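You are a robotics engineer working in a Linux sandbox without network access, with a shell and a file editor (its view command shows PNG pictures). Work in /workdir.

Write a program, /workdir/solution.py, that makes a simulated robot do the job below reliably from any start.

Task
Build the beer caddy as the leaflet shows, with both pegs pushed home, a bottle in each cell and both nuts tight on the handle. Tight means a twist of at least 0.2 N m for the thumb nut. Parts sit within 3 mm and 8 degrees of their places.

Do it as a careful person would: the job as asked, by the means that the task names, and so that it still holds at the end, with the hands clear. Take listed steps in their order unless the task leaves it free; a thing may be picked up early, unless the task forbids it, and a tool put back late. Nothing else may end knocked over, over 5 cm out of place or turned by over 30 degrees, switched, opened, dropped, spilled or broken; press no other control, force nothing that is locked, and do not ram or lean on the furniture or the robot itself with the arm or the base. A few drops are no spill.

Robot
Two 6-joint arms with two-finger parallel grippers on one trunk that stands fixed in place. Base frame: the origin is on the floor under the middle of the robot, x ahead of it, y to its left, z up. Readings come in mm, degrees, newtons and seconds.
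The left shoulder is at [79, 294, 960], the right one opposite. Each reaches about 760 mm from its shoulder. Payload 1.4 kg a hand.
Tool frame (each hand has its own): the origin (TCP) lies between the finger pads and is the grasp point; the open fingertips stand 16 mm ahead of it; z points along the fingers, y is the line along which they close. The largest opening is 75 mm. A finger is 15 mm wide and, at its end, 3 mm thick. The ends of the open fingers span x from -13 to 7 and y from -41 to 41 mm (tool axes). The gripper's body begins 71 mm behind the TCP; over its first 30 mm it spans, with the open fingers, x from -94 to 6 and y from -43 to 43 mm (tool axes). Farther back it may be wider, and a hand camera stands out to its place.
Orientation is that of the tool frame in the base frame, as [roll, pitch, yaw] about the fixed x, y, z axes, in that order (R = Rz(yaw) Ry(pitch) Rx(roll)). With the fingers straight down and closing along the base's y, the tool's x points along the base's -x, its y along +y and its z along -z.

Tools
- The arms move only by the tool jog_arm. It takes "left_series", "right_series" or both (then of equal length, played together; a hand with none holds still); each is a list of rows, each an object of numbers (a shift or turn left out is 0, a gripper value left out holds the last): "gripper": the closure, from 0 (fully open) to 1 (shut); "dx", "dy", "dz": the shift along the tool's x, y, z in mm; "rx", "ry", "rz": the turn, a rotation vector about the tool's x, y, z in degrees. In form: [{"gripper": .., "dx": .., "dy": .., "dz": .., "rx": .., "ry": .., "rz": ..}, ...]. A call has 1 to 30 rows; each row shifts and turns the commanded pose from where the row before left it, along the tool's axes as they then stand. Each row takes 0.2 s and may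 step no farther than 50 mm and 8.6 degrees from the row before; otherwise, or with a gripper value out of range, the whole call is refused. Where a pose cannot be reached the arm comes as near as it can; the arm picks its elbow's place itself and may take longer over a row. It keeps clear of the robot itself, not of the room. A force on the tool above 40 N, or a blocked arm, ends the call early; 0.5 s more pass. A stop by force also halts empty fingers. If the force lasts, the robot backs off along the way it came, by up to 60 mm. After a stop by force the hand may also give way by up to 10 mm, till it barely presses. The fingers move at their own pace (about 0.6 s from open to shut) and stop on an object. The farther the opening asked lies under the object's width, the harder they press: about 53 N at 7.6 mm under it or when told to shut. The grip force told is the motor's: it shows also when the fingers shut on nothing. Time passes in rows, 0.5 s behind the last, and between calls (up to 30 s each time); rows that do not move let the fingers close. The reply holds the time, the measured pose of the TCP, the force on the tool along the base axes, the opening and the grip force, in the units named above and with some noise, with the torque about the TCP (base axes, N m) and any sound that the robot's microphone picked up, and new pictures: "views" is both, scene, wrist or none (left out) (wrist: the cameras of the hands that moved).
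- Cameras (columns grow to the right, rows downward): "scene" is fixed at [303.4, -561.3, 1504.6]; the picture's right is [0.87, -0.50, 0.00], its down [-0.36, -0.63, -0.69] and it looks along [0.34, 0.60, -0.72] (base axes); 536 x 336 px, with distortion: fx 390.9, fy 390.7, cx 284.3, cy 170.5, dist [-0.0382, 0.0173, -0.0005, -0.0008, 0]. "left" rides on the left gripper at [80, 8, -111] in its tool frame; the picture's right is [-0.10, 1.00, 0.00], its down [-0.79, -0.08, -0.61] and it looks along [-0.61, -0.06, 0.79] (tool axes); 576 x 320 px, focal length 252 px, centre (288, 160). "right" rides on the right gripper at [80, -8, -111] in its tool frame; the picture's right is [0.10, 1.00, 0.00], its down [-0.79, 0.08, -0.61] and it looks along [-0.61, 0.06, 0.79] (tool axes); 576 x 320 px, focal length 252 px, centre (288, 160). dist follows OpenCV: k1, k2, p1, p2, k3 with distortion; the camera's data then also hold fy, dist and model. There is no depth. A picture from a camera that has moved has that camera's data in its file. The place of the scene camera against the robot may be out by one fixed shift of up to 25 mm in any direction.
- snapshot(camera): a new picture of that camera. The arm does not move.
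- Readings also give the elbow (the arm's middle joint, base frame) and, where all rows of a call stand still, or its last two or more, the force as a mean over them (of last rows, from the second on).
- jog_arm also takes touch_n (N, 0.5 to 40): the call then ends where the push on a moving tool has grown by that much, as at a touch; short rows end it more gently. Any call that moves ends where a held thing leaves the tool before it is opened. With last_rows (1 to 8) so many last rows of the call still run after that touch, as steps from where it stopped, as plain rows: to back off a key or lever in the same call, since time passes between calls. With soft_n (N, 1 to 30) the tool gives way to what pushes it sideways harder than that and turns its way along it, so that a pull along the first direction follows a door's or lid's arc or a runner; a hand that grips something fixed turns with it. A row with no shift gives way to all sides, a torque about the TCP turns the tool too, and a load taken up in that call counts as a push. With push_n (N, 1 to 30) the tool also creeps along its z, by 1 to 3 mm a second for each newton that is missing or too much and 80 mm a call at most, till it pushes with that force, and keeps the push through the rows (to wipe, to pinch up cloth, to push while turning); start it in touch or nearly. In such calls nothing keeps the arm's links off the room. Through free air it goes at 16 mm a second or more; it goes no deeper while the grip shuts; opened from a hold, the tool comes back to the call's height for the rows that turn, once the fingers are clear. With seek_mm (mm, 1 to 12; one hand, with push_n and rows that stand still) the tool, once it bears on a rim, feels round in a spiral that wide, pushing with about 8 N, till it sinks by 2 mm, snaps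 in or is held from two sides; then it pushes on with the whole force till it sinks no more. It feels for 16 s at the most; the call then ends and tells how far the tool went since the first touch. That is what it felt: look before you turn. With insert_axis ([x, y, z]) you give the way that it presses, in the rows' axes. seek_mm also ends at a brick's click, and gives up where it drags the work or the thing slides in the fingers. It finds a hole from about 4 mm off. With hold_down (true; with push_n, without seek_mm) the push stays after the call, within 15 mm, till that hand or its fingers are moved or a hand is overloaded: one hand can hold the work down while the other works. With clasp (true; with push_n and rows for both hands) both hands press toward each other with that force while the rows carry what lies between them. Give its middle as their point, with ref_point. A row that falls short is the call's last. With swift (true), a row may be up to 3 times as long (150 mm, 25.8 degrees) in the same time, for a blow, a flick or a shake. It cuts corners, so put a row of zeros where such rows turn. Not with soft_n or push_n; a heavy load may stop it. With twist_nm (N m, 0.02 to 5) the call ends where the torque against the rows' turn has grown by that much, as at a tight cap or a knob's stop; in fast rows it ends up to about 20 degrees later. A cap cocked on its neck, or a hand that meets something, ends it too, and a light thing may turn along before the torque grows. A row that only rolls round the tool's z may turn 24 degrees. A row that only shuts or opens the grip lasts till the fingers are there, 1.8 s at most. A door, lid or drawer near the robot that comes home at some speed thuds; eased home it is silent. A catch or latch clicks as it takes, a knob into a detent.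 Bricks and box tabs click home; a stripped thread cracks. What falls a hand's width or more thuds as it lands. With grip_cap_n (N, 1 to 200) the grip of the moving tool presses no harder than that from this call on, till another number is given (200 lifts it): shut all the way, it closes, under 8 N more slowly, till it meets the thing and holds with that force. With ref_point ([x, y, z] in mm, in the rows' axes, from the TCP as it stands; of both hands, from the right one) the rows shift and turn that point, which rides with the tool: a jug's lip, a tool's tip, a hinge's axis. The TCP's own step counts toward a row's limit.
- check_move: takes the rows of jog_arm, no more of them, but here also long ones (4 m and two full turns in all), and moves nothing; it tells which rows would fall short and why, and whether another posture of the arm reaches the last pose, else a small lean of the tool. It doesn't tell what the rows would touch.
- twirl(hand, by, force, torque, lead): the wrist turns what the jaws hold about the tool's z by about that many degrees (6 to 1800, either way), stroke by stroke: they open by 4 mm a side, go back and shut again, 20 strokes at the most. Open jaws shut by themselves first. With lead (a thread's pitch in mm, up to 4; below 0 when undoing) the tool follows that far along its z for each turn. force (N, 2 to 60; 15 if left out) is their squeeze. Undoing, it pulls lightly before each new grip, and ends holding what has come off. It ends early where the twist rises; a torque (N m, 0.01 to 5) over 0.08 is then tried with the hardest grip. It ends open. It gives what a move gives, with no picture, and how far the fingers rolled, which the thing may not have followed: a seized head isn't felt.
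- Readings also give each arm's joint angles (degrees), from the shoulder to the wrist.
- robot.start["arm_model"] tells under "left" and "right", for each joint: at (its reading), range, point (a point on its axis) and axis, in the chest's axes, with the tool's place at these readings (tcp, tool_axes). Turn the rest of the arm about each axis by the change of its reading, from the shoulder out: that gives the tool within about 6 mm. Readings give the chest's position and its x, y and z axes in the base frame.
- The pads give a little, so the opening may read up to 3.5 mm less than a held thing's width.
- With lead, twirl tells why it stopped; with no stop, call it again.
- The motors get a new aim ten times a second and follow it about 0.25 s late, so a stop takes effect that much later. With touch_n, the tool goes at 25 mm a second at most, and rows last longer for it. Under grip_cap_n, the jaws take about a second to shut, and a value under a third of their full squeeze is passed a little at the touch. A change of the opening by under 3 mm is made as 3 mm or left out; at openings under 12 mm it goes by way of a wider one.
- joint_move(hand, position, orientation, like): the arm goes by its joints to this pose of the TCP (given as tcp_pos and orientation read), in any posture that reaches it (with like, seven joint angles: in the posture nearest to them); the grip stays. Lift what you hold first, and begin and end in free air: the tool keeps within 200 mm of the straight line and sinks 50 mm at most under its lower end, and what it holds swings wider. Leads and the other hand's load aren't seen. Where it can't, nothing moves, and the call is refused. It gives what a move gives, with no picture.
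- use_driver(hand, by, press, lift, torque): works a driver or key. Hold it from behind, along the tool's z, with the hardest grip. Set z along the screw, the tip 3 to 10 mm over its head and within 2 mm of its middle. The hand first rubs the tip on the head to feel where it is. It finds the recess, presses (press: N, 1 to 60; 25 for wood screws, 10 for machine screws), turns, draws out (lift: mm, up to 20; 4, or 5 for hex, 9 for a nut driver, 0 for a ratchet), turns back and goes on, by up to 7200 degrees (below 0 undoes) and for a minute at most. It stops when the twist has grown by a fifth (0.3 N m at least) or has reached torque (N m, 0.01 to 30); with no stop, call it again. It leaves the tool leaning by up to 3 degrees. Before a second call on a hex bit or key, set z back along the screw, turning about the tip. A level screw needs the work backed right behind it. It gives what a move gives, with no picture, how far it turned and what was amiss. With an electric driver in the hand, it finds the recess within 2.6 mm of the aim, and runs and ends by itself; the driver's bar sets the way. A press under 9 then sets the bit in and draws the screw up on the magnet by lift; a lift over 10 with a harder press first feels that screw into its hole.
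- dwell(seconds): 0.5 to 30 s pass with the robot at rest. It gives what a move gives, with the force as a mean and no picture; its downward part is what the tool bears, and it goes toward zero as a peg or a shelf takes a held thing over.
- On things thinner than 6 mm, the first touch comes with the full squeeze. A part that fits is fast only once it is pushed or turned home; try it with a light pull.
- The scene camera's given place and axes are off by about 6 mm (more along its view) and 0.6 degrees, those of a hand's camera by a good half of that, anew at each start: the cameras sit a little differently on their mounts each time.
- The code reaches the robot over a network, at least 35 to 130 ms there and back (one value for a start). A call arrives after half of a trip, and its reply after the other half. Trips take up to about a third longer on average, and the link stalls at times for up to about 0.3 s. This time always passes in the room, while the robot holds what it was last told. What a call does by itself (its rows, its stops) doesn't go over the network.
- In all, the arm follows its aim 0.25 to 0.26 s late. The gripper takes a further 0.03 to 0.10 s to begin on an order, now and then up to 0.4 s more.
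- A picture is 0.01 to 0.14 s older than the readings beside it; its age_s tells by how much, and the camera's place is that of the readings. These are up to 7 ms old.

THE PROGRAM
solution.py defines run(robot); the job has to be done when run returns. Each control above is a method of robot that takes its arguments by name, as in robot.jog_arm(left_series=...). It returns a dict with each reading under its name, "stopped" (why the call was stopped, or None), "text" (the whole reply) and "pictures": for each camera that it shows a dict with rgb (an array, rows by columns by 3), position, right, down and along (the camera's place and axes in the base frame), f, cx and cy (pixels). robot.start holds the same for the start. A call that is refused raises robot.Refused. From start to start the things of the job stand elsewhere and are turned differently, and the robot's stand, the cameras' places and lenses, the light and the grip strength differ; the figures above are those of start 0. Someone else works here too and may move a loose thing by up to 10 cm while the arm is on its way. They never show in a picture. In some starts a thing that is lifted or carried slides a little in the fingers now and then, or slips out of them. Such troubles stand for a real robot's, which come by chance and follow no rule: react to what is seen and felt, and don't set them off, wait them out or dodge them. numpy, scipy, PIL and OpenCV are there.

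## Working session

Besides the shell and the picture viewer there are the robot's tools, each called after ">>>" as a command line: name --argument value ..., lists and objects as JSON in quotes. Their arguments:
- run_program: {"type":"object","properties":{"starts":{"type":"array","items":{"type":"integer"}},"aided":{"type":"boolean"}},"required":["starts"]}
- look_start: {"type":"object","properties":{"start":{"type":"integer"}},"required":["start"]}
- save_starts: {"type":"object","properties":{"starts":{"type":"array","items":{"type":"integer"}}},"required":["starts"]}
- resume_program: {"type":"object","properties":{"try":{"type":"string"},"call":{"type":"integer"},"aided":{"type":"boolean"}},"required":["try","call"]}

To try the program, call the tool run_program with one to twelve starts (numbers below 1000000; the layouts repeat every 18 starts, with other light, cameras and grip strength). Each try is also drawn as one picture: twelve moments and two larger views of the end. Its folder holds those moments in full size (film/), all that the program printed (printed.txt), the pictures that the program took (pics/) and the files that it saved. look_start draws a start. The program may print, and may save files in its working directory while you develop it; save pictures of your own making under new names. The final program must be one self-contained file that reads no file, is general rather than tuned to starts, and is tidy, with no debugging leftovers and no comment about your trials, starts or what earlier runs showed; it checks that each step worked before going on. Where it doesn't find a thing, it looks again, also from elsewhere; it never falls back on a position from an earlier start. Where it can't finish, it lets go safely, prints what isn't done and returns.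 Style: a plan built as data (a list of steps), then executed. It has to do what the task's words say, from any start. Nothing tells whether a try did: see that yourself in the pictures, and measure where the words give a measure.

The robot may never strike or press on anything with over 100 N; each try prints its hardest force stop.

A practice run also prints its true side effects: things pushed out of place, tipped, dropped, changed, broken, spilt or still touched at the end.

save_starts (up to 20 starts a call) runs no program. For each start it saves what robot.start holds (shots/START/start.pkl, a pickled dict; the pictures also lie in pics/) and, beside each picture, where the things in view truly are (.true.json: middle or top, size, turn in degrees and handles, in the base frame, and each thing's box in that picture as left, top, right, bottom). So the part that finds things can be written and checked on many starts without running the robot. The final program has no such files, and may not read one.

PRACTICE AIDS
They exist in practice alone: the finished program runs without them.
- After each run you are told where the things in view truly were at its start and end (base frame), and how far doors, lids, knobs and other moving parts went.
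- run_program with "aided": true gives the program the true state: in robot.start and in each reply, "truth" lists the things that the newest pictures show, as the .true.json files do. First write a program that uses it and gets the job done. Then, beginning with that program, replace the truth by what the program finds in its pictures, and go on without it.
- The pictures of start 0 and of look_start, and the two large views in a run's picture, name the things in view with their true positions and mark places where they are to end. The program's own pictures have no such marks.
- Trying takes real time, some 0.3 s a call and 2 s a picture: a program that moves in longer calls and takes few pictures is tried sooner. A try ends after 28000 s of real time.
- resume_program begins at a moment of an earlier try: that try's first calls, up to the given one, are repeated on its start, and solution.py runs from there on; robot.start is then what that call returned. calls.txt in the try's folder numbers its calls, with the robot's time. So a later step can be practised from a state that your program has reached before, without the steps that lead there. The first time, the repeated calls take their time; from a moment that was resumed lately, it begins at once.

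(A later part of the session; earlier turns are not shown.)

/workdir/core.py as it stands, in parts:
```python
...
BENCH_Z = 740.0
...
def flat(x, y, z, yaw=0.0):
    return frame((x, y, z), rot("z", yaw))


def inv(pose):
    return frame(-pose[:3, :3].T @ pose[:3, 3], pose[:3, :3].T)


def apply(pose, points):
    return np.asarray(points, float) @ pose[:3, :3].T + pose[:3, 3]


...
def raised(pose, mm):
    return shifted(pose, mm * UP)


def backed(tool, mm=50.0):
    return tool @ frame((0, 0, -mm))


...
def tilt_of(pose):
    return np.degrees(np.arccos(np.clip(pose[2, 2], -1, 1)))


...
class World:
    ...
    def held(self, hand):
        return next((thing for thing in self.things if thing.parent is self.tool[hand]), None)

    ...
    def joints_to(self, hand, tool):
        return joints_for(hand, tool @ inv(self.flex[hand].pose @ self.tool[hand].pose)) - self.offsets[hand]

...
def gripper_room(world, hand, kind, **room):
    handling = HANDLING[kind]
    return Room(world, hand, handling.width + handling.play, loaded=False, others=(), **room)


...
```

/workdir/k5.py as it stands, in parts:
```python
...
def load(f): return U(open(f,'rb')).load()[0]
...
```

```bash
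cd /workdir && cat src/p7_motion.py src/p6_planning.py
```

```text
# ---------------------------------------------------------------- moving the arms

STIFFNESS = np.array([1.4, 1.4, 1.4, 0.175, 0.175, 0.175])  # N m for each degree that a joint trails its aim
FRICTION = np.array([0.27, 0.15, 0.1, 0.52, 0.44, 0.41])  # degrees by which it trails when it bears nothing
BEARING = np.array([0.0, 0.077, 0.06, 0.2, 0.05, 0.02])  # further degrees for each N m that it bears
SAG = np.array([0, -0.2, 0, 0, 0, 0])  # degrees by which a joint's aim is off at rest, until that is learnt
WEIGHTS = {"bottle": 3.9, "end board": 1.4, "nut": 0.5, "slat": 0.4, "handle": 0.4,
           "notched divider": 0.3, "forked divider": 0.3, "peg": 0.05}  # N


def torques(places, axes, point, force):
    return np.cross(axes, point - places) @ force / 1000


def own_weight(tool, places, axes):
    """The torques with which the joints hold up the arm itself."""
    links = [((places[1] + places[2]) / 2, 12.8, 2), ((places[2] + places[3]) / 2, 9.8, 3),
             (places[4], 5.9, 4), (apply(tool, [-30, 0, -110]), 8.8, 6)]
    return sum(torques(places, axes, point, weight * UP) * (np.arange(6) < joints) for point, weight, joints in links)


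def eased(count):
    shares = np.arange(1, count + 1) / count
    return shares ** 2 * (3 - 2 * shares)


def stretch(start, end, mm, degrees=3.0):
    """Poses from one to another, no farther apart than so many mm and degrees."""
    shift, turn = difference(start, end)
    count = int(max(norm(shift) / mm, norm(turn) / degrees)) + 1
    return [between(start, end, share) for share in np.arange(1, count + 1) / count]


def row(before, after):
    step = inv(before) @ after
    return dict(zip(("dx", "dy", "dz", "rx", "ry", "rz"), map(float, (*step[:3, 3], *to_rotvec(step[:3, :3])))))


class Arms:
    """Turns wanted poses into rows for the robot, and keeps the world up with the readings."""

    def __init__(self, robot):
        self.robot, self.world, self.reply = robot, World(), robot.start
        self.world.read(robot.start)
        self.aim = dict(self.world.joints)
        self.sag = dict.fromkeys(HANDS, SAG)

    def tool(self, hand):
        return self.world.pose(self.world.tool[hand])

    def force(self, hand):
        return np.array(self.reply[hand + "_ft_force"])

    def commands(self, hand, aims):
        """The commanded poses from now on through these aims; a step too long for one row is split."""
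        poses = [tool_at(hand, self.aim[hand])]
        for joints in aims:
            poses += stretch(poses[-1], tool_at(hand, joints), 49.5, 8.5)
        return poses

    def send(self, aims, opening=None, **options):
        """Plays each hand's list of aims, and keeps track of where the commands have got to."""
        series = {hand: self.commands(hand, joints) for hand, joints in aims.items()}
        count = max(map(len, series.values()))
        extra = {} if opening is None else {"gripper": float(np.clip(1 - opening / 75, 0, 1))}
        for first in range(0, count - 1, 30):
            part = {hand: (poses + poses[-1:] * count)[first:min(first + 31, count)] for hand, poses in series.items()}
            self.reply = self.robot.jog_arm(
                **{hand + "_series": [row(*step) | extra for step in zip(poses, poses[1:])] for hand, poses in part.items()},
                **options)
            self.world.read(self.reply)
            self.aim |= {hand: joints_for(hand, poses[-1]) for hand, poses in part.items()}
            short = re.search(r"\(row \d+: ([^;]*); short by", self.reply["text"])
            if (reason := self.reply["stopped"]) or short:
                self.restate_aims(part)
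                raise Stopped(reason.split(";")[0]) if reason else NoWay(short[1])
            if any("leant" in key for key in self.reply):
                raise Stopped("an arm leant on something")

    def restate_aims(self, stopped):
        """Commands the aims outright, since a stop has replaced them by poses that are not known closely."""
        for hand in stopped:
            self.sag[hand] = SAG
            self.aim[hand] = self.steer(hand, [self.world.joints[hand]])[0][-1]
        for hand in HANDS:
            pose = tool_at(hand, self.aim[hand])
            orientation = Rotation.from_matrix(pose[:3, :3]).as_euler("xyz", degrees=True)
            with contextlib.suppress(self.robot.Refused):
                self.reply = self.robot.joint_move(hand=hand, position=pose[:3, 3].tolist(), orientation=orientation.tolist(),
                                                   like=list(self.reply[hand + "_joint angles"]))
        self.world.read(self.reply)

    def steer(self, hand, way, pushes=None):
        """Aims that make the joints pass through the angles of a way in spite of load and friction.

        pushes: for each of them, a point in the tool's frame and the force (N) to be exerted there.
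        Also gives the way in which each joint went last."""
        aims, now, ways, held = [], self.world.joints[hand], np.zeros(6), self.world.held(hand)
        for number, joints in enumerate(way):
            moving = np.abs(joints - now) > 0.05
            ways, now = np.where(moving, np.sign(joints - now), ways), np.where(moving, joints, now)
            tool, places, axes = chain(hand, joints)
            loads = [] if pushes is None else [pushes[number]]
            if held and self.world.opening[hand] > 2:
                loads.append((apply(held.pose, held.shape.corners.mean(0) * [1, 1, 0.8]), WEIGHTS[held.kind] * UP))
            load = sum(torques(places, axes, apply(tool, point), force) for point, force in loads)
            friction = FRICTION + BEARING * np.abs(own_weight(tool, places, axes) + load)
            aims.append(joints + self.sag[hand] + load / STIFFNESS + ways * friction)
        # An arm that rests far from its aim counts as blocked, so friction is left to bear part of a heavy load.
        eases = [joints + self.sag[hand] + load / STIFFNESS - share * np.sign(load) * friction for share in (0.3, 0.55, 0.8)]
        near = [aim for aim in aims[-1:] + eases if norm(difference(tool, tool_at(hand, aim))[0]) < 42] + eases[-1:]
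        aims += near[:near[0] is not aims[-1]]
        return aims, ways

    def follow(self, hand, way, opening=None, free=True):
        """Leads the joints along a way; in free air, this also tells how they sag."""
        aims, ways = self.steer(hand, list(way) + [way[-1]])
        self.send({hand: aims}, opening)
        if free and way[-1][2] > 42:
            self.sag[hand] = self.sag[hand] + 0.3 * np.abs(ways) * np.clip(way[-1] - self.world.joints[hand], -0.6, 0.6)

    def line(self, hand, *tools, mm=10.0, opening=None, free=True):
        """Moves the tool in straight lines through these poses, by so many mm a row."""
        corners = (self.tool(hand),) + tools
        poses = [pose for start, end in zip(corners, tools) for pose in stretch(start, end, mm, 0.3 * mm)]
        self.follow(hand, [self.world.joints_to(hand, pose) for pose in poses], opening, free)

    def settle(self, hand, tool, within=1.2, tries=3):
        """Nudges the tool until it is so near to a pose."""
        for _ in range(tries):
            shift, turn = difference(self.tool(hand), tool)
            if norm(shift) < within and norm(turn) < 0.6 * within:
                return
            self.line(hand, tool, mm=3)

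    def drag(self, hand, poses, in_hand):
        """Slides what the hand grips through some poses; friction makes it lag, so the hand goes on by that much."""
        aim = poses[-1]
        self.line(hand, *(pose @ inv(in_hand) for pose in poses), mm=9, free=False)
        for _ in range(2):
            lag = difference(self.tool(hand) @ in_hand, poses[-1])[0] * [1, 1, 0]
            aim = shifted(aim, np.clip(lag, -10, 10))
            if norm(lag) > 4 and joint_room(self.world.joints_to(hand, aim @ inv(in_hand))) > 0:
                self.line(hand, aim @ inv(in_hand), mm=4, free=False)

    def travel(self, hand, joints, opening=None):
        """Goes to these joint angles by a free way."""
        widest = max(self.world.opening[hand], opening or 0)
        corners = Room(self.world, hand, widest).way(self.world.joints[hand], joints)
        speed, way = 0.6 if self.world.held(hand) else 0.9, []
        for start, end in zip(corners, corners[1:]):
            poses = [tool_at(hand, angles) for angles in np.linspace(start, end, 9)]
            steps = [difference(a, b) for a, b in zip(poses, poses[1:])]
            rows = 8 * max(max(norm(shift) / 49, norm(turn) / 8.4) for shift, turn in steps) / speed
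            way += list(start + np.outer(eased(int(1.4 * rows) + 2), end - start))
        self.follow(hand, way, opening)

    def withdraw(self, hand):
        """Draws the hand straight out from among the things."""
        way = Room(self.world, hand).way_out(self.world.joints[hand])
        try:
            if way:
                self.follow(hand, way, free=False)
        except NoWay:  # the robot may refuse a short step that stays near its body, and allow a long one
            self.follow(hand, way[-1:], free=False)

    def grip(self, hand, opening, **options):
        """Opens or shuts the fingers where the hand stands; gives the opening that they have reached."""
        self.send({hand: [self.aim[hand]] * 2}, opening, **options)
        return self.world.opening[hand]

    def picture(self, hand):
        return View(self.robot.snapshot(camera=hand)["pictures"][hand])


# ---------------------------------------------------------------- room to move, ways and viewpoints

LEVERS = np.array([8.0, 8.0, 7.0, 4.5, 3.2, 2.2])  # mm that the hand goes for a degree of each joint
ARMS_APART = 26.0  # the robot keeps this much more between its arms
TRUNK = (Shape().box((-300, 60), span(440), (0, 1100), ROBOT).box((-300, 163), span(1100), (780, 874), ROBOT)
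         .box((0, 118), span(104, 300), (874, 1002), ROBOT).box((0, 118), span(104, -300), (874, 1002), ROBOT).finish())
# From the slat rack's middle: the bench; the wall, leaflet, brewing gear and hoses that border the work;
# and the space in which a bottle may stand that has not been found.
BENCH = Shape().box((-112, 600), (-1500, 225), (-60, -9), GREY).finish()
BORDER = (Shape().box((-600, 600), (225, 300), (-700, 900), GREY).box((520, 600), (-1500, 225), (0, 900), GREY)
          .prism([(345, 0), (440, 300), (520, 300), (520, 0)], 1, -500, 90, GREY)
          .box((178, 520), (-1500, -594), (0, 135), GREY).box((215, 520), (-1500, -680), (0, 300), GREY)
          .box((-66, 118), (-1500, -656), (0, 9), GREY).prism(ring(38, 16, (-27, -656)), 2, 0, 9, GREY)
          .prism(ring(38, 16, (79, -656)), 2, 0, 9, GREY).finish())
UNSEEN = Shape().box(*WORKTOP.T, (0, 168), GREY).finish()


@functools.cache
def skin(shape, spacing):
    """Points all over a shape's surface."""
    points = [shape.corners]
    for piece in shape.solids:
        for a, b, c in piece.corners[ConvexHull(piece.corners).simplices]:
            n = int(2 * max(norm(a - b), norm(b - c), norm(c - a)) / spacing) + 1
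            i, j = np.triu_indices(n + 1)
            points.append(a + np.outer(i, b - a) / n + np.outer(j - i, c - a) / n)
    points = np.vstack(points)
    first = np.unique(np.floor(points / spacing), axis=0, return_index=True)[1]
    return np.unique(np.vstack([shape.corners, points[first]]).round(1), axis=0)


def skins(bodies, spacing=11.0):
    return [apply(pose, skin(shape, spacing)) for shape, pose in bodies]


class Solids:
    """Bodies packed for quick questions about distances and lines of sight."""

    def __init__(self, bodies):
        pieces = [(number, piece, pose) for number, (shape, pose) in enumerate(bodies)
                  for piece in shape.solids if piece.material != HOLE]
        normals = [piece.normals @ pose[:3, :3].T for _, piece, pose in pieces]
        offsets = [piece.offsets + turned @ pose[:3, 3] for (_, piece, pose), turned in zip(pieces, normals)]
        corners = [apply(pose, piece.corners) for _, piece, pose in pieces]
        self.low, self.high = np.array([c.min(0) for c in corners]), np.array([c.max(0) for c in corners])
        self.size, self.owner = len(bodies), np.array([number for number, *_ in pieces])
        self.counts = np.array([len(turned) for turned in normals])
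        self.planes = np.c_[np.vstack(normals), -np.concatenate(offsets)].astype(np.float32)

    def near(self, points, reach):
        chosen = ((self.low < points.max(0) + reach) & (self.high > points.min(0) - reach)).all(1)
        counts = self.counts[chosen]
        return self.owner[chosen], self.planes[np.repeat(chosen, self.counts)], np.cumsum(counts) - counts

    def gaps(self, points, most=40.0):
        """For each body, how near the nearest of the points comes to it."""
        owner, planes, starts = self.near(points, most)
        gaps = np.full(self.size, most)
        if len(starts):
            heights = planes[:, :3] @ points.T.astype(np.float32) + planes[:, 3:]
            np.minimum.at(gaps, owner, np.maximum.reduceat(heights, starts).min(1))
        return gaps

    def in_sight(self, eye, points):
        _, planes, starts = self.near(np.vstack([points, eye]), 0)
        if not len(starts):
            return np.ones(len(points), bool)
        rate = planes[:, :3] @ (points - eye - 2 * unit(points - eye)).T.astype(np.float32)
        cross = -(planes[:, :3] @ eye + planes[:, 3])[:, None] / np.where(np.abs(rate) < 1e-6, 1e-6, rate)
        entry = np.maximum.reduceat(np.where(rate < 0, cross, 0), starts)
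        leave = np.minimum.reduceat(np.where(rate >= 0, cross, 1), starts)
        return ~(np.maximum(entry, 0) < np.minimum(leave, 1)).any(0)


class Room:
    """The space that one arm has among all that it must not touch.

    loaded: with what the hand carries; others: the joint angles to reckon with for the other arm."""

    def __init__(self, world, hand, opening=None, ignore=(), extra=(), loaded=True, others=None):
        self.world, self.hand, held = world, hand, world.held(hand)
        self.load = [(held.shape, held.pose)] if held and loaded else []
        self.gripper = gripper_bodies(hand, world.opening[hand] if opening is None else opening)
        self.parts = skins(self.gripper + self.load)
        self.things = [thing for thing in world.things if thing is not held and thing not in ignore]
        self.bodies = [(thing.shape, world.pose(thing)) for thing in self.things] + list(extra)
        arm = [body for joints in ([world.joints[other(hand)]] if others is None else others)
               for body in world.arm_bodies(other(hand), joints, world.opening[other(hand)])]
        self.other_arm = slice(len(self.bodies), len(self.bodies) + len(arm))
        self.bodies += arm
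        if world.bench is not None:
            self.bodies += [(BORDER, world.bench), (BENCH, world.bench)]
        unseen = [(UNSEEN, world.bench)] * (sum(bottle.found_from is None for bottle in world.all("bottle")) < 4)
        if world.bench is None:
            unseen = [(UNSEEN, raised(AHEAD, 75))]
        self.solids, self.trunk = Solids(self.bodies + unseen), Solids([(TRUNK, frame())])
        self.overlooked = None

    def overlook(self, thing):
        """Until further notice, this thing is the one to be touched."""
        self.overlooked = self.things.index(thing) if thing in self.things else None

    def gaps(self, joints):
        tool = self.world.tool_for(self.hand, joints)
        _, places, axes = chain(self.hand, joints + self.world.offsets[self.hand])
        wrist = apply(link_frame(places[3], places[4], axes[1]), skin(SHAPES["wrist"], 16.0))
        links = np.vstack([np.linspace(places[2], places[3], 7), places[4], (places[3] + places[4]) / 2])
        most = 40.0 + ARMS_APART * (self.other_arm.stop > self.other_arm.start)
        gaps = [self.solids.gaps(apply(tool, points), most) for points in self.parts]
        gaps = np.min(gaps + [self.solids.gaps(links, most + 42) - 42, self.solids.gaps(wrist, most + 6) - 6], axis=0)
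        gaps[self.other_arm] -= ARMS_APART
        if self.overlooked is not None:
            gaps[self.overlooked] = gaps.max()
        as_read = apply(tool_at(self.hand, joints), np.vstack(self.parts[:4]))  # the robot guards its body by the readings
        return np.append(gaps, min(self.trunk.gaps(as_read)[0] + 2, self.trunk.gaps(links, 85.0)[0] - 45))

    def clearance(self, joints):
        return float(self.gaps(joints).min())

    def judge(self, tools, margin=None):
        """The cost of having the tool at these poses, and the loose things that are in its way."""
        margin = margin or self.world.margin
        joints = [self.world.joints_to(self.hand, tool) for tool in tools]
        spare = min(map(joint_room, joints))
        if spare < margin - 1.5:
            return np.inf, []
        gaps = np.min([self.gaps(angles) for angles in joints], axis=0)
        loose = [n for n, thing in enumerate(self.things) if is_loose(thing) and gaps[n] < margin + 3]
        free = np.delete(gaps, loose).min()
        cost = 4 / (min(spare, 20) + 1) + 6 / min(free, 20) + 3 * len(loose) if free >= margin else np.inf
        return cost, [self.things[n] for n in loose]

    def way_out(self, joints, enough=24.0, slack=1.5):
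        """Joint angles along the line that best leads the hand out of a tight place.

        It bends where a joint's range ends; it may come nearer to a thing by the slack (mm) only."""
        tool, now = self.world.tool_for(self.hand, joints), self.gaps(joints)
        best, back = (min(now.min(), enough), []), -tool[:3, 2]
        limits = np.minimum(JOINT_LOW + [1, 1, 23, 1, 1, 1], joints), np.maximum(JOINT_HIGH - 1, joints)
        for direction in unit(np.vstack([back, UP, back + UP, back + UP + lift(ring(1.5, 8), 2, 0)])):
            way = []
            while len(way) < 20 and best[0] < enough - len(way) / 5:
                straight = self.world.joints_to(self.hand, shifted(tool, 10 * (len(way) + 1) * direction))
                way = way + [np.clip(straight, *limits)]
                gaps = self.gaps(way[-1])
                if norm(way[-1] - straight) > 20 or (gaps < np.minimum(now, 7) - slack).any():
                    break
                best = max(best, (min(gaps.min(), enough) - len(way) / 5, way), key=lambda entry: entry[0])
        return self.way_out(joints, enough, 5.0) if best[0] < 8 and slack < 5 else best[1]

    def way(self, start, goal):
        """Joint angles that lead from start to goal by straight stretches, as clear of everything as can be."""
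        if joint_room(goal) < -1.5:
            raise NoWay(f"the {self.hand} arm does not reach so far")
        out, back = [start] + self.way_out(start, 18), [goal] + self.way_out(goal, 18)
        way = self.search(start, goal, 22.0, 0)
        for margin in (22.0, 10.0):
            middle = None if way else self.search(out[-1], back[-1], margin, 400)
            way = out[:-1] + middle + back[-2::-1] if middle else way
        if not way:
            raise NoWay(f"the {self.hand} arm has no free way")
        return way

    def search(self, start, goal, margin, turns):
        ends = [(end, self.gaps(end) - 1.5) for end in (start, goal)]

        def tilt(joints):
            return tilt_of(self.world.tool_for(self.hand, joints) @ self.load[0][1]) if self.load else 0

        def reach(a, b):
            """How far along the stretch from a to b the arm is free."""
            length, share = max(norm((b - a) * LEVERS), 1e-6), 0.0
            while share < 1:
                joints = a + share * (b - a)
                need = np.min([gaps + margin / 150 * norm((joints - end) * LEVERS) for end, gaps in ends], axis=0)
                spare = (self.gaps(joints) - np.minimum(need, margin)).min()
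                if spare < 0 or tilt(joints) > most_tilt:
                    return max(share - 20 / length, 0.0)
                share += (spare + 6) / length
            return 1.0

        most_tilt = max(tilt(start), tilt(goal)) + 25
        if reach(start, goal) == 1:
            return [start, goal]
        trees, random = ([[start]], [[goal]]), self.world.random
        for turn in range(turns):
            aim = self.detour(start, goal, turn)
            branches = []
            for tree in trees[::1 if turn % 2 else -1]:
                branch = min(tree, key=lambda way: norm((way[-1] - aim) * LEVERS))
                share = reach(branch[-1], aim)
                aim = branch[-1] + share * (aim - branch[-1])
                branches.append(branch + [aim])
                if share > 0:
                    tree.append(branches[-1])
            if share == 1:
                first, second = branches[::1 if turn % 2 else -1]
                return shortened(first + second[-2::-1], reach, random)
        return None

    def detour(self, start, goal, turn):
        """Joint angles to try a way through: mostly higher than the straight stretch, wider each turn."""
        random = self.world.random
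        tool = between(tool_at(self.hand, start), tool_at(self.hand, goal), np.clip(random.uniform(-0.3, 1.3), 0, 1))
        size = random.uniform(0.2, 1) * min(1 + turn / 60, 3)
        shift = size * (random.normal(size=3) * 45 + 70 * UP)
        tool = frame(tool[:3, 3] + shift, from_rotvec(size * random.normal(size=3) * [5, 5, 12]) @ tool[:3, :3])
        return np.clip(joints_for(self.hand, tool), JOINT_LOW + [3, 3, 26, 3, 8, 3], JOINT_HIGH - [3, 3, 3, 3, 8, 3])


def shortened(way, reach, random):
    for _ in range(4):
        corners = [way[0]]
        for here, after in zip(way[1:], way[2:]):
            corners += [here] * bool(reach(corners[-1], after) < 1)
        way = corners + way[-1:]
        if len(way) <= 3:
            break
        i = random.integers(len(way) - 3)
        middle = (way[i + 1] + way[i + 2]) / 2
        if reach(way[i], middle) == 1 and reach(middle, way[i + 3]) == 1:
            way[i + 1:i + 3] = [middle]
    return way


class Outlook:
    """Chooses from where a hand's camera is to look."""

    def __init__(self, world, hand, **room):
        self.world, self.hand, self.room = world, hand, Room(world, hand, **room)
        self.mount, self.solids = world.camera[hand].pose, Solids(Room(world, hand).bodies + [(TRUNK, frame())])
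        self.screen = Solids([(shape, inv(self.mount) @ pose) for shape, pose in self.room.gripper[:3] + self.room.load])

    def shown(self, camera, points):
        local = apply(inv(camera), points)
        shown = (np.abs(local[:, :2]) < local[:, 2:] * [1.05, 0.57]).all(1) & (local[:, 2] > 50)
        shown[shown] = self.screen.in_sight(np.zeros(3), local[shown])
        shown[shown] = self.solids.in_sight(camera[:3, 3], points[shown])
        return shown

    def telling(self, camera, thing, point):
        """The information that a picture would give on a thing's shift and turn at a point."""
        pose = self.world.pose(thing)
        places, tangents, labels = thing.shape.edge_points(apply(inv(pose), camera[:3, 3]))
        places, tangents = apply(pose, places), tangents @ pose[:3, :3].T
        shown = self.shown(camera, places)
        rays, labels = places[shown] - camera[:3, 3], labels[shown]
        pull = np.cross(unit(rays), tangents[shown]) * 252 / (rays @ camera[:3, 2:3])
        effect = np.c_[pull, np.radians(np.cross(places[shown] - point, pull))]
        weight = thing.shape.spacing / 10 / (0.12 + 0.015 * np.bincount(labels, minlength=1)[labels])
        return (effect.T * weight) @ effect + np.eye(6) * 1e-3

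    def choose(self, point, cost, farthest=420):
        """Joint angles from which the camera faces a point, in the order of their cost."""
        world, random, found = self.world, self.world.random, []

        def judge(sight):
            azimuth, elevation, distance, across, down, roll = sight
            line = rot("z", azimuth) @ rot("y", elevation)
            turn = line @ rot("y", 90) @ rot("z", 90 + roll) @ rot("y", across) @ rot("x", down)
            camera = frame(point - distance * line[:, 0], turn)
            joints = world.joints_to(self.hand, camera @ inv(self.mount))
            if joint_room(joints) > 4 and distance > 110 and self.room.clearance(joints) > 24:
                way = norm((joints - world.joints[self.hand]) * LEVERS)
                found.append((cost(camera) + way / 4000, tuple(sight), joints))

        for _ in range(4000):
            if len(found) < 50:
                judge(random.uniform([-120, 5, 130, -38, -22, -40], [120, 85, farthest, 38, 22, 40]))
        for _ in range(70 * bool(found)):
            best = sorted(found, key=lambda entry: entry[0])[random.integers(min(3, len(found)))]
            judge(best[1] + random.normal(size=6) * [8, 6, 20, 8, 6, 10])
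        return [joints for *_, joints in sorted(found, key=lambda entry: entry[0])]

    def on_pair(self, thing, bases, point, weights):
        """Views that tell most on how a thing's point stands to the others; weights tell what matters."""
        known = np.linalg.inv(self.world.doubt(thing, bases[0], point) + np.eye(6) * 1e-4)

        def cost(camera):
            noise = np.linalg.inv(self.telling(camera, thing, point))
            noise += np.linalg.inv(sum(self.telling(camera, base, point) for base in bases))
            ray = point - camera[:3, 3]
            noise[:3, :3] += (ray @ ray * np.eye(3) + 30 * np.outer(ray, ray)) * 0.0005 ** 2
            return np.log(np.diag(np.linalg.inv(known + np.linalg.inv(noise))) @ np.square(weights)) / 2

        return self.choose(point, cost)

    def on_points(self, points, weights):
        """Views that show most of some points, and from near."""
        def cost(camera):
            nearness = np.minimum(330 / np.linalg.norm(points - camera[:3, 3], axis=1), 1) ** 2
            return -np.log((weights * nearness) @ self.shown(camera, points) + 1e-3)

        return self.choose(points[self.world.random.choice(len(points), p=weights / weights.sum())], cost)
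```

```bash
cd /workdir && cat src/p4_world.py; cat c14.py; cat k5.py; cat mock.py | head -120
```

```text
# ---------------------------------------------------------------- what is known, and how well

FLEX = np.array([1.3, 1.3, 1.3, 0.25, 0.25, 0.25])
EXACT = np.zeros(6)


def spread(x, y=None, z=0.1, tilt=0.1, yaw=0.1):
    return np.array([x, x if y is None else y, z, tilt, tilt, yaw])


def carried(jacobian, lever):
    """The errors of a frame's origin, taken to a point that is fixed to the frame."""
    return np.vstack([jacobian[:3] + np.radians(np.cross(jacobian[3:].T, lever)).T, jacobian[3:]])


def camera_mount(hand):
    place = np.array([80.0, 8.0 * side_of(hand), -111.5])
    along = unit([0, 0, -7.9] - place)
    right = unit(np.cross(along, UP))
    return frame(place, np.c_[right, np.cross(along, right), along])


class Thing:
    """A body or frame; its pose is kept relative to its parent (a thing, a hand's name or None)."""

    misses = 0  # views in a row that have not shown it where it should be
    found_from = None  # the camera's place when it was found, until a view from elsewhere has borne that out
    seat = None  # its place on the caddy, once it has been put there
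    berth = None  # while it is held: the parent, pose and seat of the rack or seat that it came from or goes to
    grip = None  # the tool's pose in its frame that was aimed at when it was last gripped

    def __init__(self, kind, pose, parent, slot):
        self.kind, self.pose, self.parent, self.slot = kind, pose, parent, slot

    @property
    def shape(self):
        return SHAPES[self.kind]


class World:
    """A Kalman filter over the arms' hidden errors and the poses of all things."""

    def __init__(self):
        self.cov = np.zeros((0, 0))
        self.random = np.random.default_rng(1)
        self.frames, self.things = [], []
        self.bench = None
        self.margin = 4.0  # mm that a hand at work keeps from other things
        self.joints, self.opening, self.offsets, self.offset_slot = {}, {}, {}, {}
        self.flex, self.tool, self.camera, self.fingers = {}, {}, {}, {}
        for hand in HANDS:
            self.offsets[hand], self.offset_slot[hand] = np.zeros(6), self.grow([1.2, 1.5, 1.5, 2, 2, 2])
            self.flex[hand] = self.frame("flex", frame(), hand, FLEX)
            self.tool[hand] = self.frame("tool", frame(), self.flex[hand], spread(2.5, z=2.5, tilt=1.5, yaw=1.5))
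            self.camera[hand] = self.frame("camera", camera_mount(hand), self.tool[hand],
                                           spread(2.8, z=3.2, tilt=0.35, yaw=0.35))
            self.fingers[hand] = [self.frame(kind, frame(), self.tool[hand], EXACT) for kind in ("finger +", "finger -")]

    def grow(self, deviations):
        self.cov = np.pad(self.cov, (0, 6))
        self.cov[-6:, -6:] = np.diag(np.square(deviations))
        return slice(len(self.cov) - 6, len(self.cov))

    def frame(self, kind, pose, parent, deviations):
        self.frames.append(Thing(kind, pose, parent, self.grow(deviations)))
        return self.frames[-1]

    def add(self, kind, pose, deviations, parent=None):
        self.things.append(self.frame(kind, pose, parent, deviations))
        return self.things[-1]

    def all(self, kind):
        return [thing for thing in self.things if thing.kind == kind]

    def held(self, hand):
        return next((thing for thing in self.things if thing.parent is self.tool[hand]), None)

    def snapshot(self):
        return (self.cov.copy(), dict(self.offsets), list(self.things), [(f, f.pose) for f in self.frames])

    def restore(self, snapshot):
        cov, offsets, things, frames = snapshot
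        self.cov, self.offsets, self.things = cov.copy(), dict(offsets), list(things)
        self.frames = [thing for thing, _ in frames]
        for thing, pose in frames:
            thing.pose = pose

    def pose(self, thing):
        if thing is None:
            return frame()
        if thing in HANDS:
            return tool_at(thing, self.joints[thing] + self.offsets[thing])
        return self.pose(thing.parent) @ thing.pose

    def locate(self, thing):
        """A thing's pose in the base frame, and how the state's errors shift and turn it."""
        jacobian = np.zeros((6, len(self.cov)))
        if thing is None:
            return frame(), jacobian
        if thing in HANDS:
            tool, places, axes = chain(thing, self.joints[thing] + self.offsets[thing])
            jacobian[:, self.offset_slot[thing]] = np.c_[np.radians(np.cross(axes, tool[:3, 3] - places)), axes].T
            return tool, jacobian
        parent, jacobian = self.locate(thing.parent)
        jacobian = carried(jacobian, parent[:3, :3] @ thing.pose[:3, 3])
        jacobian[:3, thing.slot.start:thing.slot.start + 3] += parent[:3, :3]
        jacobian[3:, thing.slot.start + 3:thing.slot.stop] += parent[:3, :3]
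        return parent @ thing.pose, jacobian

    def relative(self, thing, base):
        """How the state's errors move a thing against another one, along the base frame's axes."""
        (pose, own), (there, common) = self.locate(thing), self.locate(base)
        return own - carried(common, pose[:3, 3] - there[:3, 3])

    def doubt(self, thing, base, point):
        """Covariance of a thing's shift at a point, and of its turn, against another thing."""
        jacobian = carried(self.relative(thing, base), point - self.pose(thing)[:3, 3])
        return jacobian @ self.cov @ jacobian.T

    def correct(self, error):
        for hand in HANDS:
            self.offsets[hand] = self.offsets[hand] + error[self.offset_slot[hand]]
        for thing in self.frames:
            step = error[thing.slot]
            thing.pose = frame(thing.pose[:3, 3] + step[:3], from_rotvec(step[3:]) @ thing.pose[:3, :3])

    def loosen(self, thing, deviations, about=None):
        """Adds doubt to a thing's pose, in the given frame or else along the base's axes."""
        origin = self.pose(thing)[:3, 3]
        about = frame(origin) if about is None else about
        root = carried(np.kron(np.eye(2), about[:3, :3]) * deviations, origin - about[:3, 3])
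        root = np.kron(np.eye(2), self.pose(thing.parent)[:3, :3].T) @ root
        self.cov[thing.slot, thing.slot] += root @ root.T

    def distrust(self):
        """Opens the arms' errors to be learnt anew, in case a false match has bent them."""
        for slot in self.offset_slot.values():
            self.cov[slot, slot] += 0.8 ** 2 * np.eye(6)

    def tie(self, thing, jacobian):
        """Makes a thing's error follow from the state's errors as the jacobian tells."""
        rows = jacobian @ self.cov
        self.cov[thing.slot], self.cov[:, thing.slot] = rows, rows.T
        self.cov[thing.slot, thing.slot] = rows @ jacobian.T

    def attach(self, thing, parent):
        """From now on the thing moves with this parent."""
        jacobian, there = self.relative(thing, parent), self.pose(parent)
        thing.pose, thing.parent = inv(there) @ self.pose(thing), parent
        self.tie(thing, np.kron(np.eye(2), there[:3, :3].T) @ jacobian)

    def put(self, thing, parent, pose, deviations):
        """Forgets what was known of a thing; its doubt is given along the parent's axes."""
        thing.pose, thing.parent, thing.misses = pose, parent, 0
        self.cov[thing.slot], self.cov[:, thing.slot] = 0, 0
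        self.cov[thing.slot, thing.slot] = np.diag(np.square(deviations))

    def read(self, reply):
        """Takes in the arms' readings; the further an arm went, the less is known of its flex."""
        for hand in HANDS:
            turn = Rotation.from_euler("xyz", reply[hand + "_orientation"], degrees=True).as_matrix()
            joints = joints_for(hand, frame(reply[hand + "_tcp_pos"], turn))
            kept = np.exp(-norm(joints - self.joints.get(hand, joints)) / 90)
            self.joints[hand], self.opening[hand] = joints, reply[hand + "_gripper_width"]
            flex = self.flex[hand]
            flex.pose = between(frame(), flex.pose, kept)
            self.cov[flex.slot] *= kept
            self.cov[:, flex.slot] *= kept
            self.cov[flex.slot, flex.slot] += np.diag((1 - kept ** 2) * FLEX ** 2)
            for finger, way in zip(self.fingers[hand], (1, -1)):
                self.put(finger, self.tool[hand], frame((0, way * self.opening[hand] / 2, 0)), spread(0.15, 0.3, 0.15))

    def tool_for(self, hand, joints):
        """Where the tool truly is when the joints read so."""
        return tool_at(hand, joints + self.offsets[hand]) @ self.flex[hand].pose @ self.tool[hand].pose

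    def joints_to(self, hand, tool):
        return joints_for(hand, tool @ inv(self.flex[hand].pose @ self.tool[hand].pose)) - self.offsets[hand]

    def arm_bodies(self, hand, joints, opening):
        """An arm as (shape, pose) bodies: two fingers, the hand, its camera and the links."""
        tool = self.tool_for(hand, joints)
        bodies = [(shape, tool @ pose) for shape, pose in gripper_bodies(hand, opening)]
        _, places, axes = chain(hand, joints + self.offsets[hand])
        return bodies + [(SHAPES[kind], link_frame(start, end, axes[1]))
                         for start, end, kind in zip(places[1:4], places[2:5], ("link", "link", "wrist"))]

    def bodies(self, viewer):
        """All that a hand's camera may see, as things and as (shape, pose) bodies."""
        things = self.things + self.fingers["left"] + self.fingers["right"]
        bodies = [(thing.shape, self.pose(thing)) for thing in things]
        bodies.append((SHAPES[viewer + " hand"], self.pose(self.tool[viewer])))
        hand = other(viewer)
        return things, bodies + self.arm_bodies(hand, self.joints[hand], self.opening[hand])[2:]

    def fit(self, hand, view, group, least=0.45):
        """Matches a group of things to a view and learns from those that agree with it.

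        Gives, for each thing in view, the agreement and the amount of outline that it rests on."""
        relative = np.vstack([self.relative(thing, self.camera[hand]) for thing in group])
        values, ways = np.linalg.eigh(relative @ self.cov @ relative.T)
        ways, sizes = ways[:, values > 1e-5], np.sqrt(values[values > 1e-5])
        gain, root = self.cov @ relative.T @ (ways / sizes), (ways * sizes).reshape(len(group), 6, -1)
        before, error = self.snapshot(), np.zeros(len(sizes))
        for turn in range(3):
            things, bodies = self.bodies(hand)
            numbers = [things.index(thing) for thing in group]
            edges = Edges(view, self.pose(self.camera[hand]), bodies, numbers)
            if edges.weight.sum() < 2:
                self.restore(before)
                return {}
            effect = np.zeros((len(edges.body), len(sizes)))
            for number, block in zip(numbers, root):
                own = edges.body == number
                lever = edges.point[own] - bodies[number][1][:3, 3]
                effect[own] = np.c_[edges.pull[own], np.radians(np.cross(lever, edges.pull[own]))] @ block
            chosen, start = np.arange(len(effect)), -effect @ error
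            reach = np.clip(3 * np.percentile(np.linalg.norm(effect, axis=1), 85), 4, 45)
            edges.measure(int(reach if turn == 0 else min(reach, 7)))
            if turn == 0:
                error = edges.search(chosen, start, effect, self.random)
            error, _ = edges.settle(chosen, start, effect, error)
            expected = start + effect @ error
            self.restore(before)
            if np.percentile(np.abs(expected), 90) < 1.5 or turn == 2:
                break
            self.correct(gain @ error)
        scores, trusted = {}, np.zeros(len(effect), bool)
        for thing, number in zip(group, numbers):
            own = edges.body == number
            if edges.weight[own].sum() >= 2:
                scores[thing] = edges.agreement(own, expected[own]), float(edges.weight[own].sum())
                trusted |= own & (scores[thing][0] >= least)
        if trusted.any():
            effect = effect[trusted]
            error, weight = edges.settle(chosen[trusted], start[trusted], effect, error, (0.9, 0.7))
            left = np.linalg.inv(np.eye(len(error)) + (effect.T * weight) @ effect)
            self.correct(gain @ error)
            self.cov -= gain @ (np.eye(len(error)) - left) @ gain.T
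            self.cov = (self.cov + self.cov.T) / 2
        return scores
from k5 import *
import glob
b=load('runs/048_start63/s0397.pkl'); w=b.world; p=w.held('right'); print(p.pose,p.grip,w.margin,w.pose(p)[:3,3],b.site[:3,3])
for bodies,strict in [(b.reserved,False),((),False)]:
    t=time.time(); m=parking_for(w,p,bodies,b.uses['peg'],strict,b.site); print(m and m.cost,time.time()-t)
for f in sorted(glob.glob('runs/048_start63/s03*.pkl')):
    b=load(f); w=b.world; p=w.held('right'); print(f,p.pose[:3,3],difference(p.pose,inv(p.grip))[1],w.pose(b.floor)[:3,3],w.margin)
import sys,pickle,time,numpy as np
import core
from core import *
np.set_printoptions(precision=1,suppress=True,linewidth=200)
class U(pickle.Unpickler):
    def persistent_load(s,p): return SHAPES[p[1]] if p[0]=='S' else None if p[0]=='R' else getattr(core,p[1])
def load(f): return U(open(f,'rb')).load()[0]
if __name__=='__main__':
    b=load('runs/041_start19/s0097.pkl'); w=b.world; F=w.pose(b.floor); print(F[:3,3],yaw_of(F))
    for m in (4,1):
      w.margin=m
      for p in w.all('peg'):
        print(m,'peg',w.pose(p)[:3,3],yaw_of(w.pose(p)),within_grasp(w,p),within_grasp(w,p,F))
        for h in HANDS:
            print('  ',h,[(round(x.cost,1),[t.kind for t in x.take.blockers]) for x in takes_of(gripper_room(w,h,'peg',ignore=[p]),p,w.pose(p))])
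      print([(x.hand,round(x.cost,1),[t.kind for t in x.give.blockers]) for x in moves_to(w,PEG_SEATS[0],F,[None],ignore=w.all('peg'))])
from tr import *
import core,sys,time
core.find_missing=lambda *a:None; core.log=lambda *a:None
def make(s,cls=None,verbose=False):
    cls=cls or Bench
    class R: start=pickle.load(open(f'/workdir/shots/{s}/start.pkl','rb'))
    class B(cls):
        rows=0; ev=[]
        def look(self,hand,watched=(),view=None): self.rows+=2; return {}
        def confirm(self,hand,thing,*a): pass
        def sits(self,thing,seat,*a): return thing.kind!='peg' or left_to_go(seat,thing.pose)<2
        def creep(self):
            for p in self.world.all('peg'):
                if p.seat: p.pose=short_of(p.seat,8)
        def tighten(self,seats): super().tighten(seats); self.creep()
        def turn_nut(self,*a): return [1.0]
        def slide(self,move):
            super().slide(move); self.creep(); F=self.world.pose(self.floor); self.ev.append('@%.0f,%.0f,%.0f'%(*F[:2,3],yaw_of(F)))
        def watch(self,hand,thing,way):
            self.doubt_of=lambda t,p,n=[1]:(n.pop() if n else 0,np.ones(6)); return super().watch(hand,thing,way)
        def grasp(self,move):
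            self.width=HANDLING[move.thing.kind].width; self.ev.append(move.hand[0]+':'+move.thing.kind.split()[0]); return super().grasp(move)
    b=B(R); w=b.world; A=b.arms; b.ev=[]; tr=truth(s)
    w.bench=[T for n,T in tr if n=='slat rack'][0]
    stand=[T for n,T in tr if n=='divider stand'][0]
    for S,P in((SOUGHT[0],w.bench),(SOUGHT[2],stand)):
        r=w.add(S.members[0][0],P,EXACT)
        for k,*p in S.members[1:]: w.add(k,flat(*p),EXACT,r)
    rnd=np.random.default_rng(s)
    for n,T in tr:
        if n in('floor','bottle','handle','peg','nut'): w.add(n,T@flat(0,0,0,180*(n=='peg')*rnd.integers(2)),EXACT)
    while missing(w):
        k=missing(w)[0].members[0][0]; P=w.bench@flat(*rnd.uniform([-60,-580],[330,-150]),0)
        if Solids([(t.shape,w.pose(t)) for t in w.things]).gaps(apply(P,skin(SHAPES[k],11.))).min()>35: w.add(k,P,EXACT)
    def steer(hand,way,pushes=None): return list(way),np.zeros(6)
    def send(aims,opening=None,**o):
        for h,a in aims.items():
            b.rows+=len(A.commands(h,a))+2; A.aim[h]=a[-1]
            if min(map(joint_room,a))<-3: b.ev.append('LIMIT%.0f'%min(map(joint_room,a)))
            w.joints[h]=a[-1]
            if opening is not None:
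                w.opening[h]=opening or getattr(b,'width',0)
                for f,way in zip(w.fingers[h],(1,-1)): f.pose=frame((0,way*w.opening[h]/2,0))
    A.force=lambda h:0; A.steer=steer; A.send=send; A.picture=lambda h:None
    return b
def top(b,title=''):
    w=b.world; im=np.full((480,400,3),255,np.uint8); P=lambda p:np.c_[(p[:,0]-100)*.5,(500-p[:,1])*.5].astype(np.int32)
    for sh,T,c in [(sh,T,(225,225,255)) for sh,T in b.reserved]+[(t.shape,w.pose(t),(0,0,0)) for t in w.things]:
        cv2.polylines(im,[cv2.convexHull(P(apply(T,sh.corners)))],True,c)
    cv2.putText(im,title,(5,20),0,0.7,(0,0,0),2); cv2.rectangle(im,(0,0),(399,479),(0,0,0),1)
    return im
```

```bash
cd /workdir && cat > c15.py <<'E'
from k5 import *
b=load('runs/048_start63/s0397.pkl'); w=b.world; p=w.held('right'); print(p.pose,p.grip,w.margin)
g=inv(p.pose); print('grip',g[:3,3],tilt_of(g), g[:3,:3])
room=gripper_room(w,'right','peg',ignore=[p])
names=[t.kind for t in room.things]+['BORDER','BENCH','trunk']
for xy in [(300,-300),(350,-250),(400,-350),(450,-300)]:
  for yaw in range(0,360,30):
    spot=flat(*xy,BENCH_Z+9,yaw)
    tl=[backed(spot@g),spot@g,raised(spot@g,35)]
    J=[w.joints_to('right',t) for t in tl]
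    if min(map(joint_room,J))>-0.5:
        gaps=np.min([room.gaps(j) for j in J],0)
        print(xy,yaw,min(map(joint_room,J)),names[gaps.argmin()],gaps.min(),gaps[-2])
        parts=[room.solids.gaps(apply(tl[1],pts))[-1] for pts in room.parts]; print('    ',parts)
E
OMP_NUM_THREADS=1 python c15.py | head -50
```

```text
[[ -0.7   0.   -0.7 -16.8]
 [  0.    1.    0.    0.2]
 [  0.7   0.   -0.7  28.2]
 [  0.    0.    0.    1. ]] [[ -0.7   0.    0.7 -30. ]
 [  0.    1.    0.    0. ]
 [ -0.7   0.   -0.7   9.3]
 [  0.    0.    0.    1. ]] 1.0
grip [-31.3  -0.    9.9] 138.44711295075405 [[-0.7  0.   0.7]
 [ 0.   1.   0. ]
 [-0.7  0.  -0.7]]
(300, -300) 60 10.450142005741043 trunk -2.85662841796875 -2.85662841796875
     [np.float64(40.0), np.float64(-2.8204345703125), np.float64(-0.3472900390625), np.float64(40.0)]
(300, -300) 300 9.517762806618919 trunk -5.693878173828125 -5.693878173828125
     [np.float64(-0.664276123046875), np.float64(40.0), np.float64(2.078033447265625), np.float64(40.0)]
(350, -250) 60 13.678509157240882 trunk -47.745849609375 -47.745849609375
     [np.float64(3.08245849609375), np.float64(-47.745849609375), np.float64(-38.3245849609375), np.float64(23.54345703125)]
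(350, -250) 90 -0.06031156004230809 trunk -59.517303466796875 -59.517303466796875
     [np.float64(4.440704345703125), np.float64(-56.49041748046875), np.float64(-59.517303466796875), np.float64(-25.77166748046875)]
(350, -250) 300 21.84927177828996 trunk -47.056640625 -47.056640625
     [np.float64(-47.056640625), np.float64(5.170166015625), np.float64(-37.6737060546875), np.float64(32.66168212890625)]
(350, -250) 330 5.910907498970317 trunk -36.406890869140625 -36.406890869140625
     [np.float64(-36.406890869140625), np.float64(-4.46820068359375), np.float64(-28.799530029296875), np.float64(40.0)]
(400, -350) 0 -0.09489093553011685 trunk -53.85931396484375 -53.85931396484375
     [np.float64(-53.85931396484375), np.float64(-20.863555908203125), np.float64(-42.93389892578125), np.float64(30.80902099609375)]
(400, -350) 30 15.04001932764254 trunk -48.0946044921875 -48.0946044921875
     [np.float64(-48.0946044921875), np.float64(-21.0804443359375), np.float64(-39.701171875), np.float64(18.541961669921875)]
(400, -350) 60 19.20303300631491 trunk -46.904541015625 -46.904541015625
     [np.float64(-46.904541015625), np.float64(-30.71868896484375), np.float64(-33.8153076171875), np.float64(40.0)]
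(400, -350) 270 12.953767849176074 trunk -82.93670654296875 -82.93670654296875
     [np.float64(-82.209228515625), np.float64(-45.041351318359375), np.float64(-82.93670654296875), np.float64(-70.25515747070312)]
(400, -350) 300 24.37077377967691 trunk -80.08950805664062 -80.08950805664062
     [np.float64(-80.08950805664062), np.float64(-38.990386962890625), np.float64(-70.10421752929688), np.float64(-18.223663330078125)]
(400, -350) 330 3.9242207442618167 trunk -67.51376342773438 -67.51376342773438
     [np.float64(-67.51376342773438), np.float64(-33.19189453125), np.float64(-50.875244140625), np.float64(17.2156982421875)]
(450, -300) 0 9.390121928877363 trunk -83.98260498046875 -83.98260498046875
     [np.float64(-82.72454833984375), np.float64(-69.32290649414062), np.float64(-67.17105102539062), np.float64(-18.745330810546875)]
(450, -300) 30 19.15201936516101 trunk -83.9979248046875 -83.9979248046875
     [np.float64(-82.6728515625), np.float64(-63.6304931640625), np.float64(-64.5771484375), np.float64(-31.899261474609375)]
(450, -300) 60 34.69832339857379 trunk -83.95941162109375 -83.95941162109375
     [np.float64(-80.24395751953125), np.float64(-66.63330078125), np.float64(-63.34197998046875), np.float64(-8.5765380859375)]
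(450, -300) 270 6.866743449303357 trunk -83.95849609375 -83.95849609375
     [np.float64(-83.190185546875), np.float64(-82.90234375), np.float64(-83.54901123046875), np.float64(-83.84600830078125)]
(450, -300) 300 41.8962906267989 trunk -83.9412841796875 -83.9412841796875
     [np.float64(-83.21173095703125), np.float64(-80.659423828125), np.float64(-82.74542236328125), np.float64(-59.87835693359375)]
(450, -300) 330 18.392530901066806 trunk -83.95013427734375 -83.95013427734375
     [np.float64(-83.1793212890625), np.float64(-79.02203369140625), np.float64(-77.90118408203125), np.float64(-32.338653564453125)]
```

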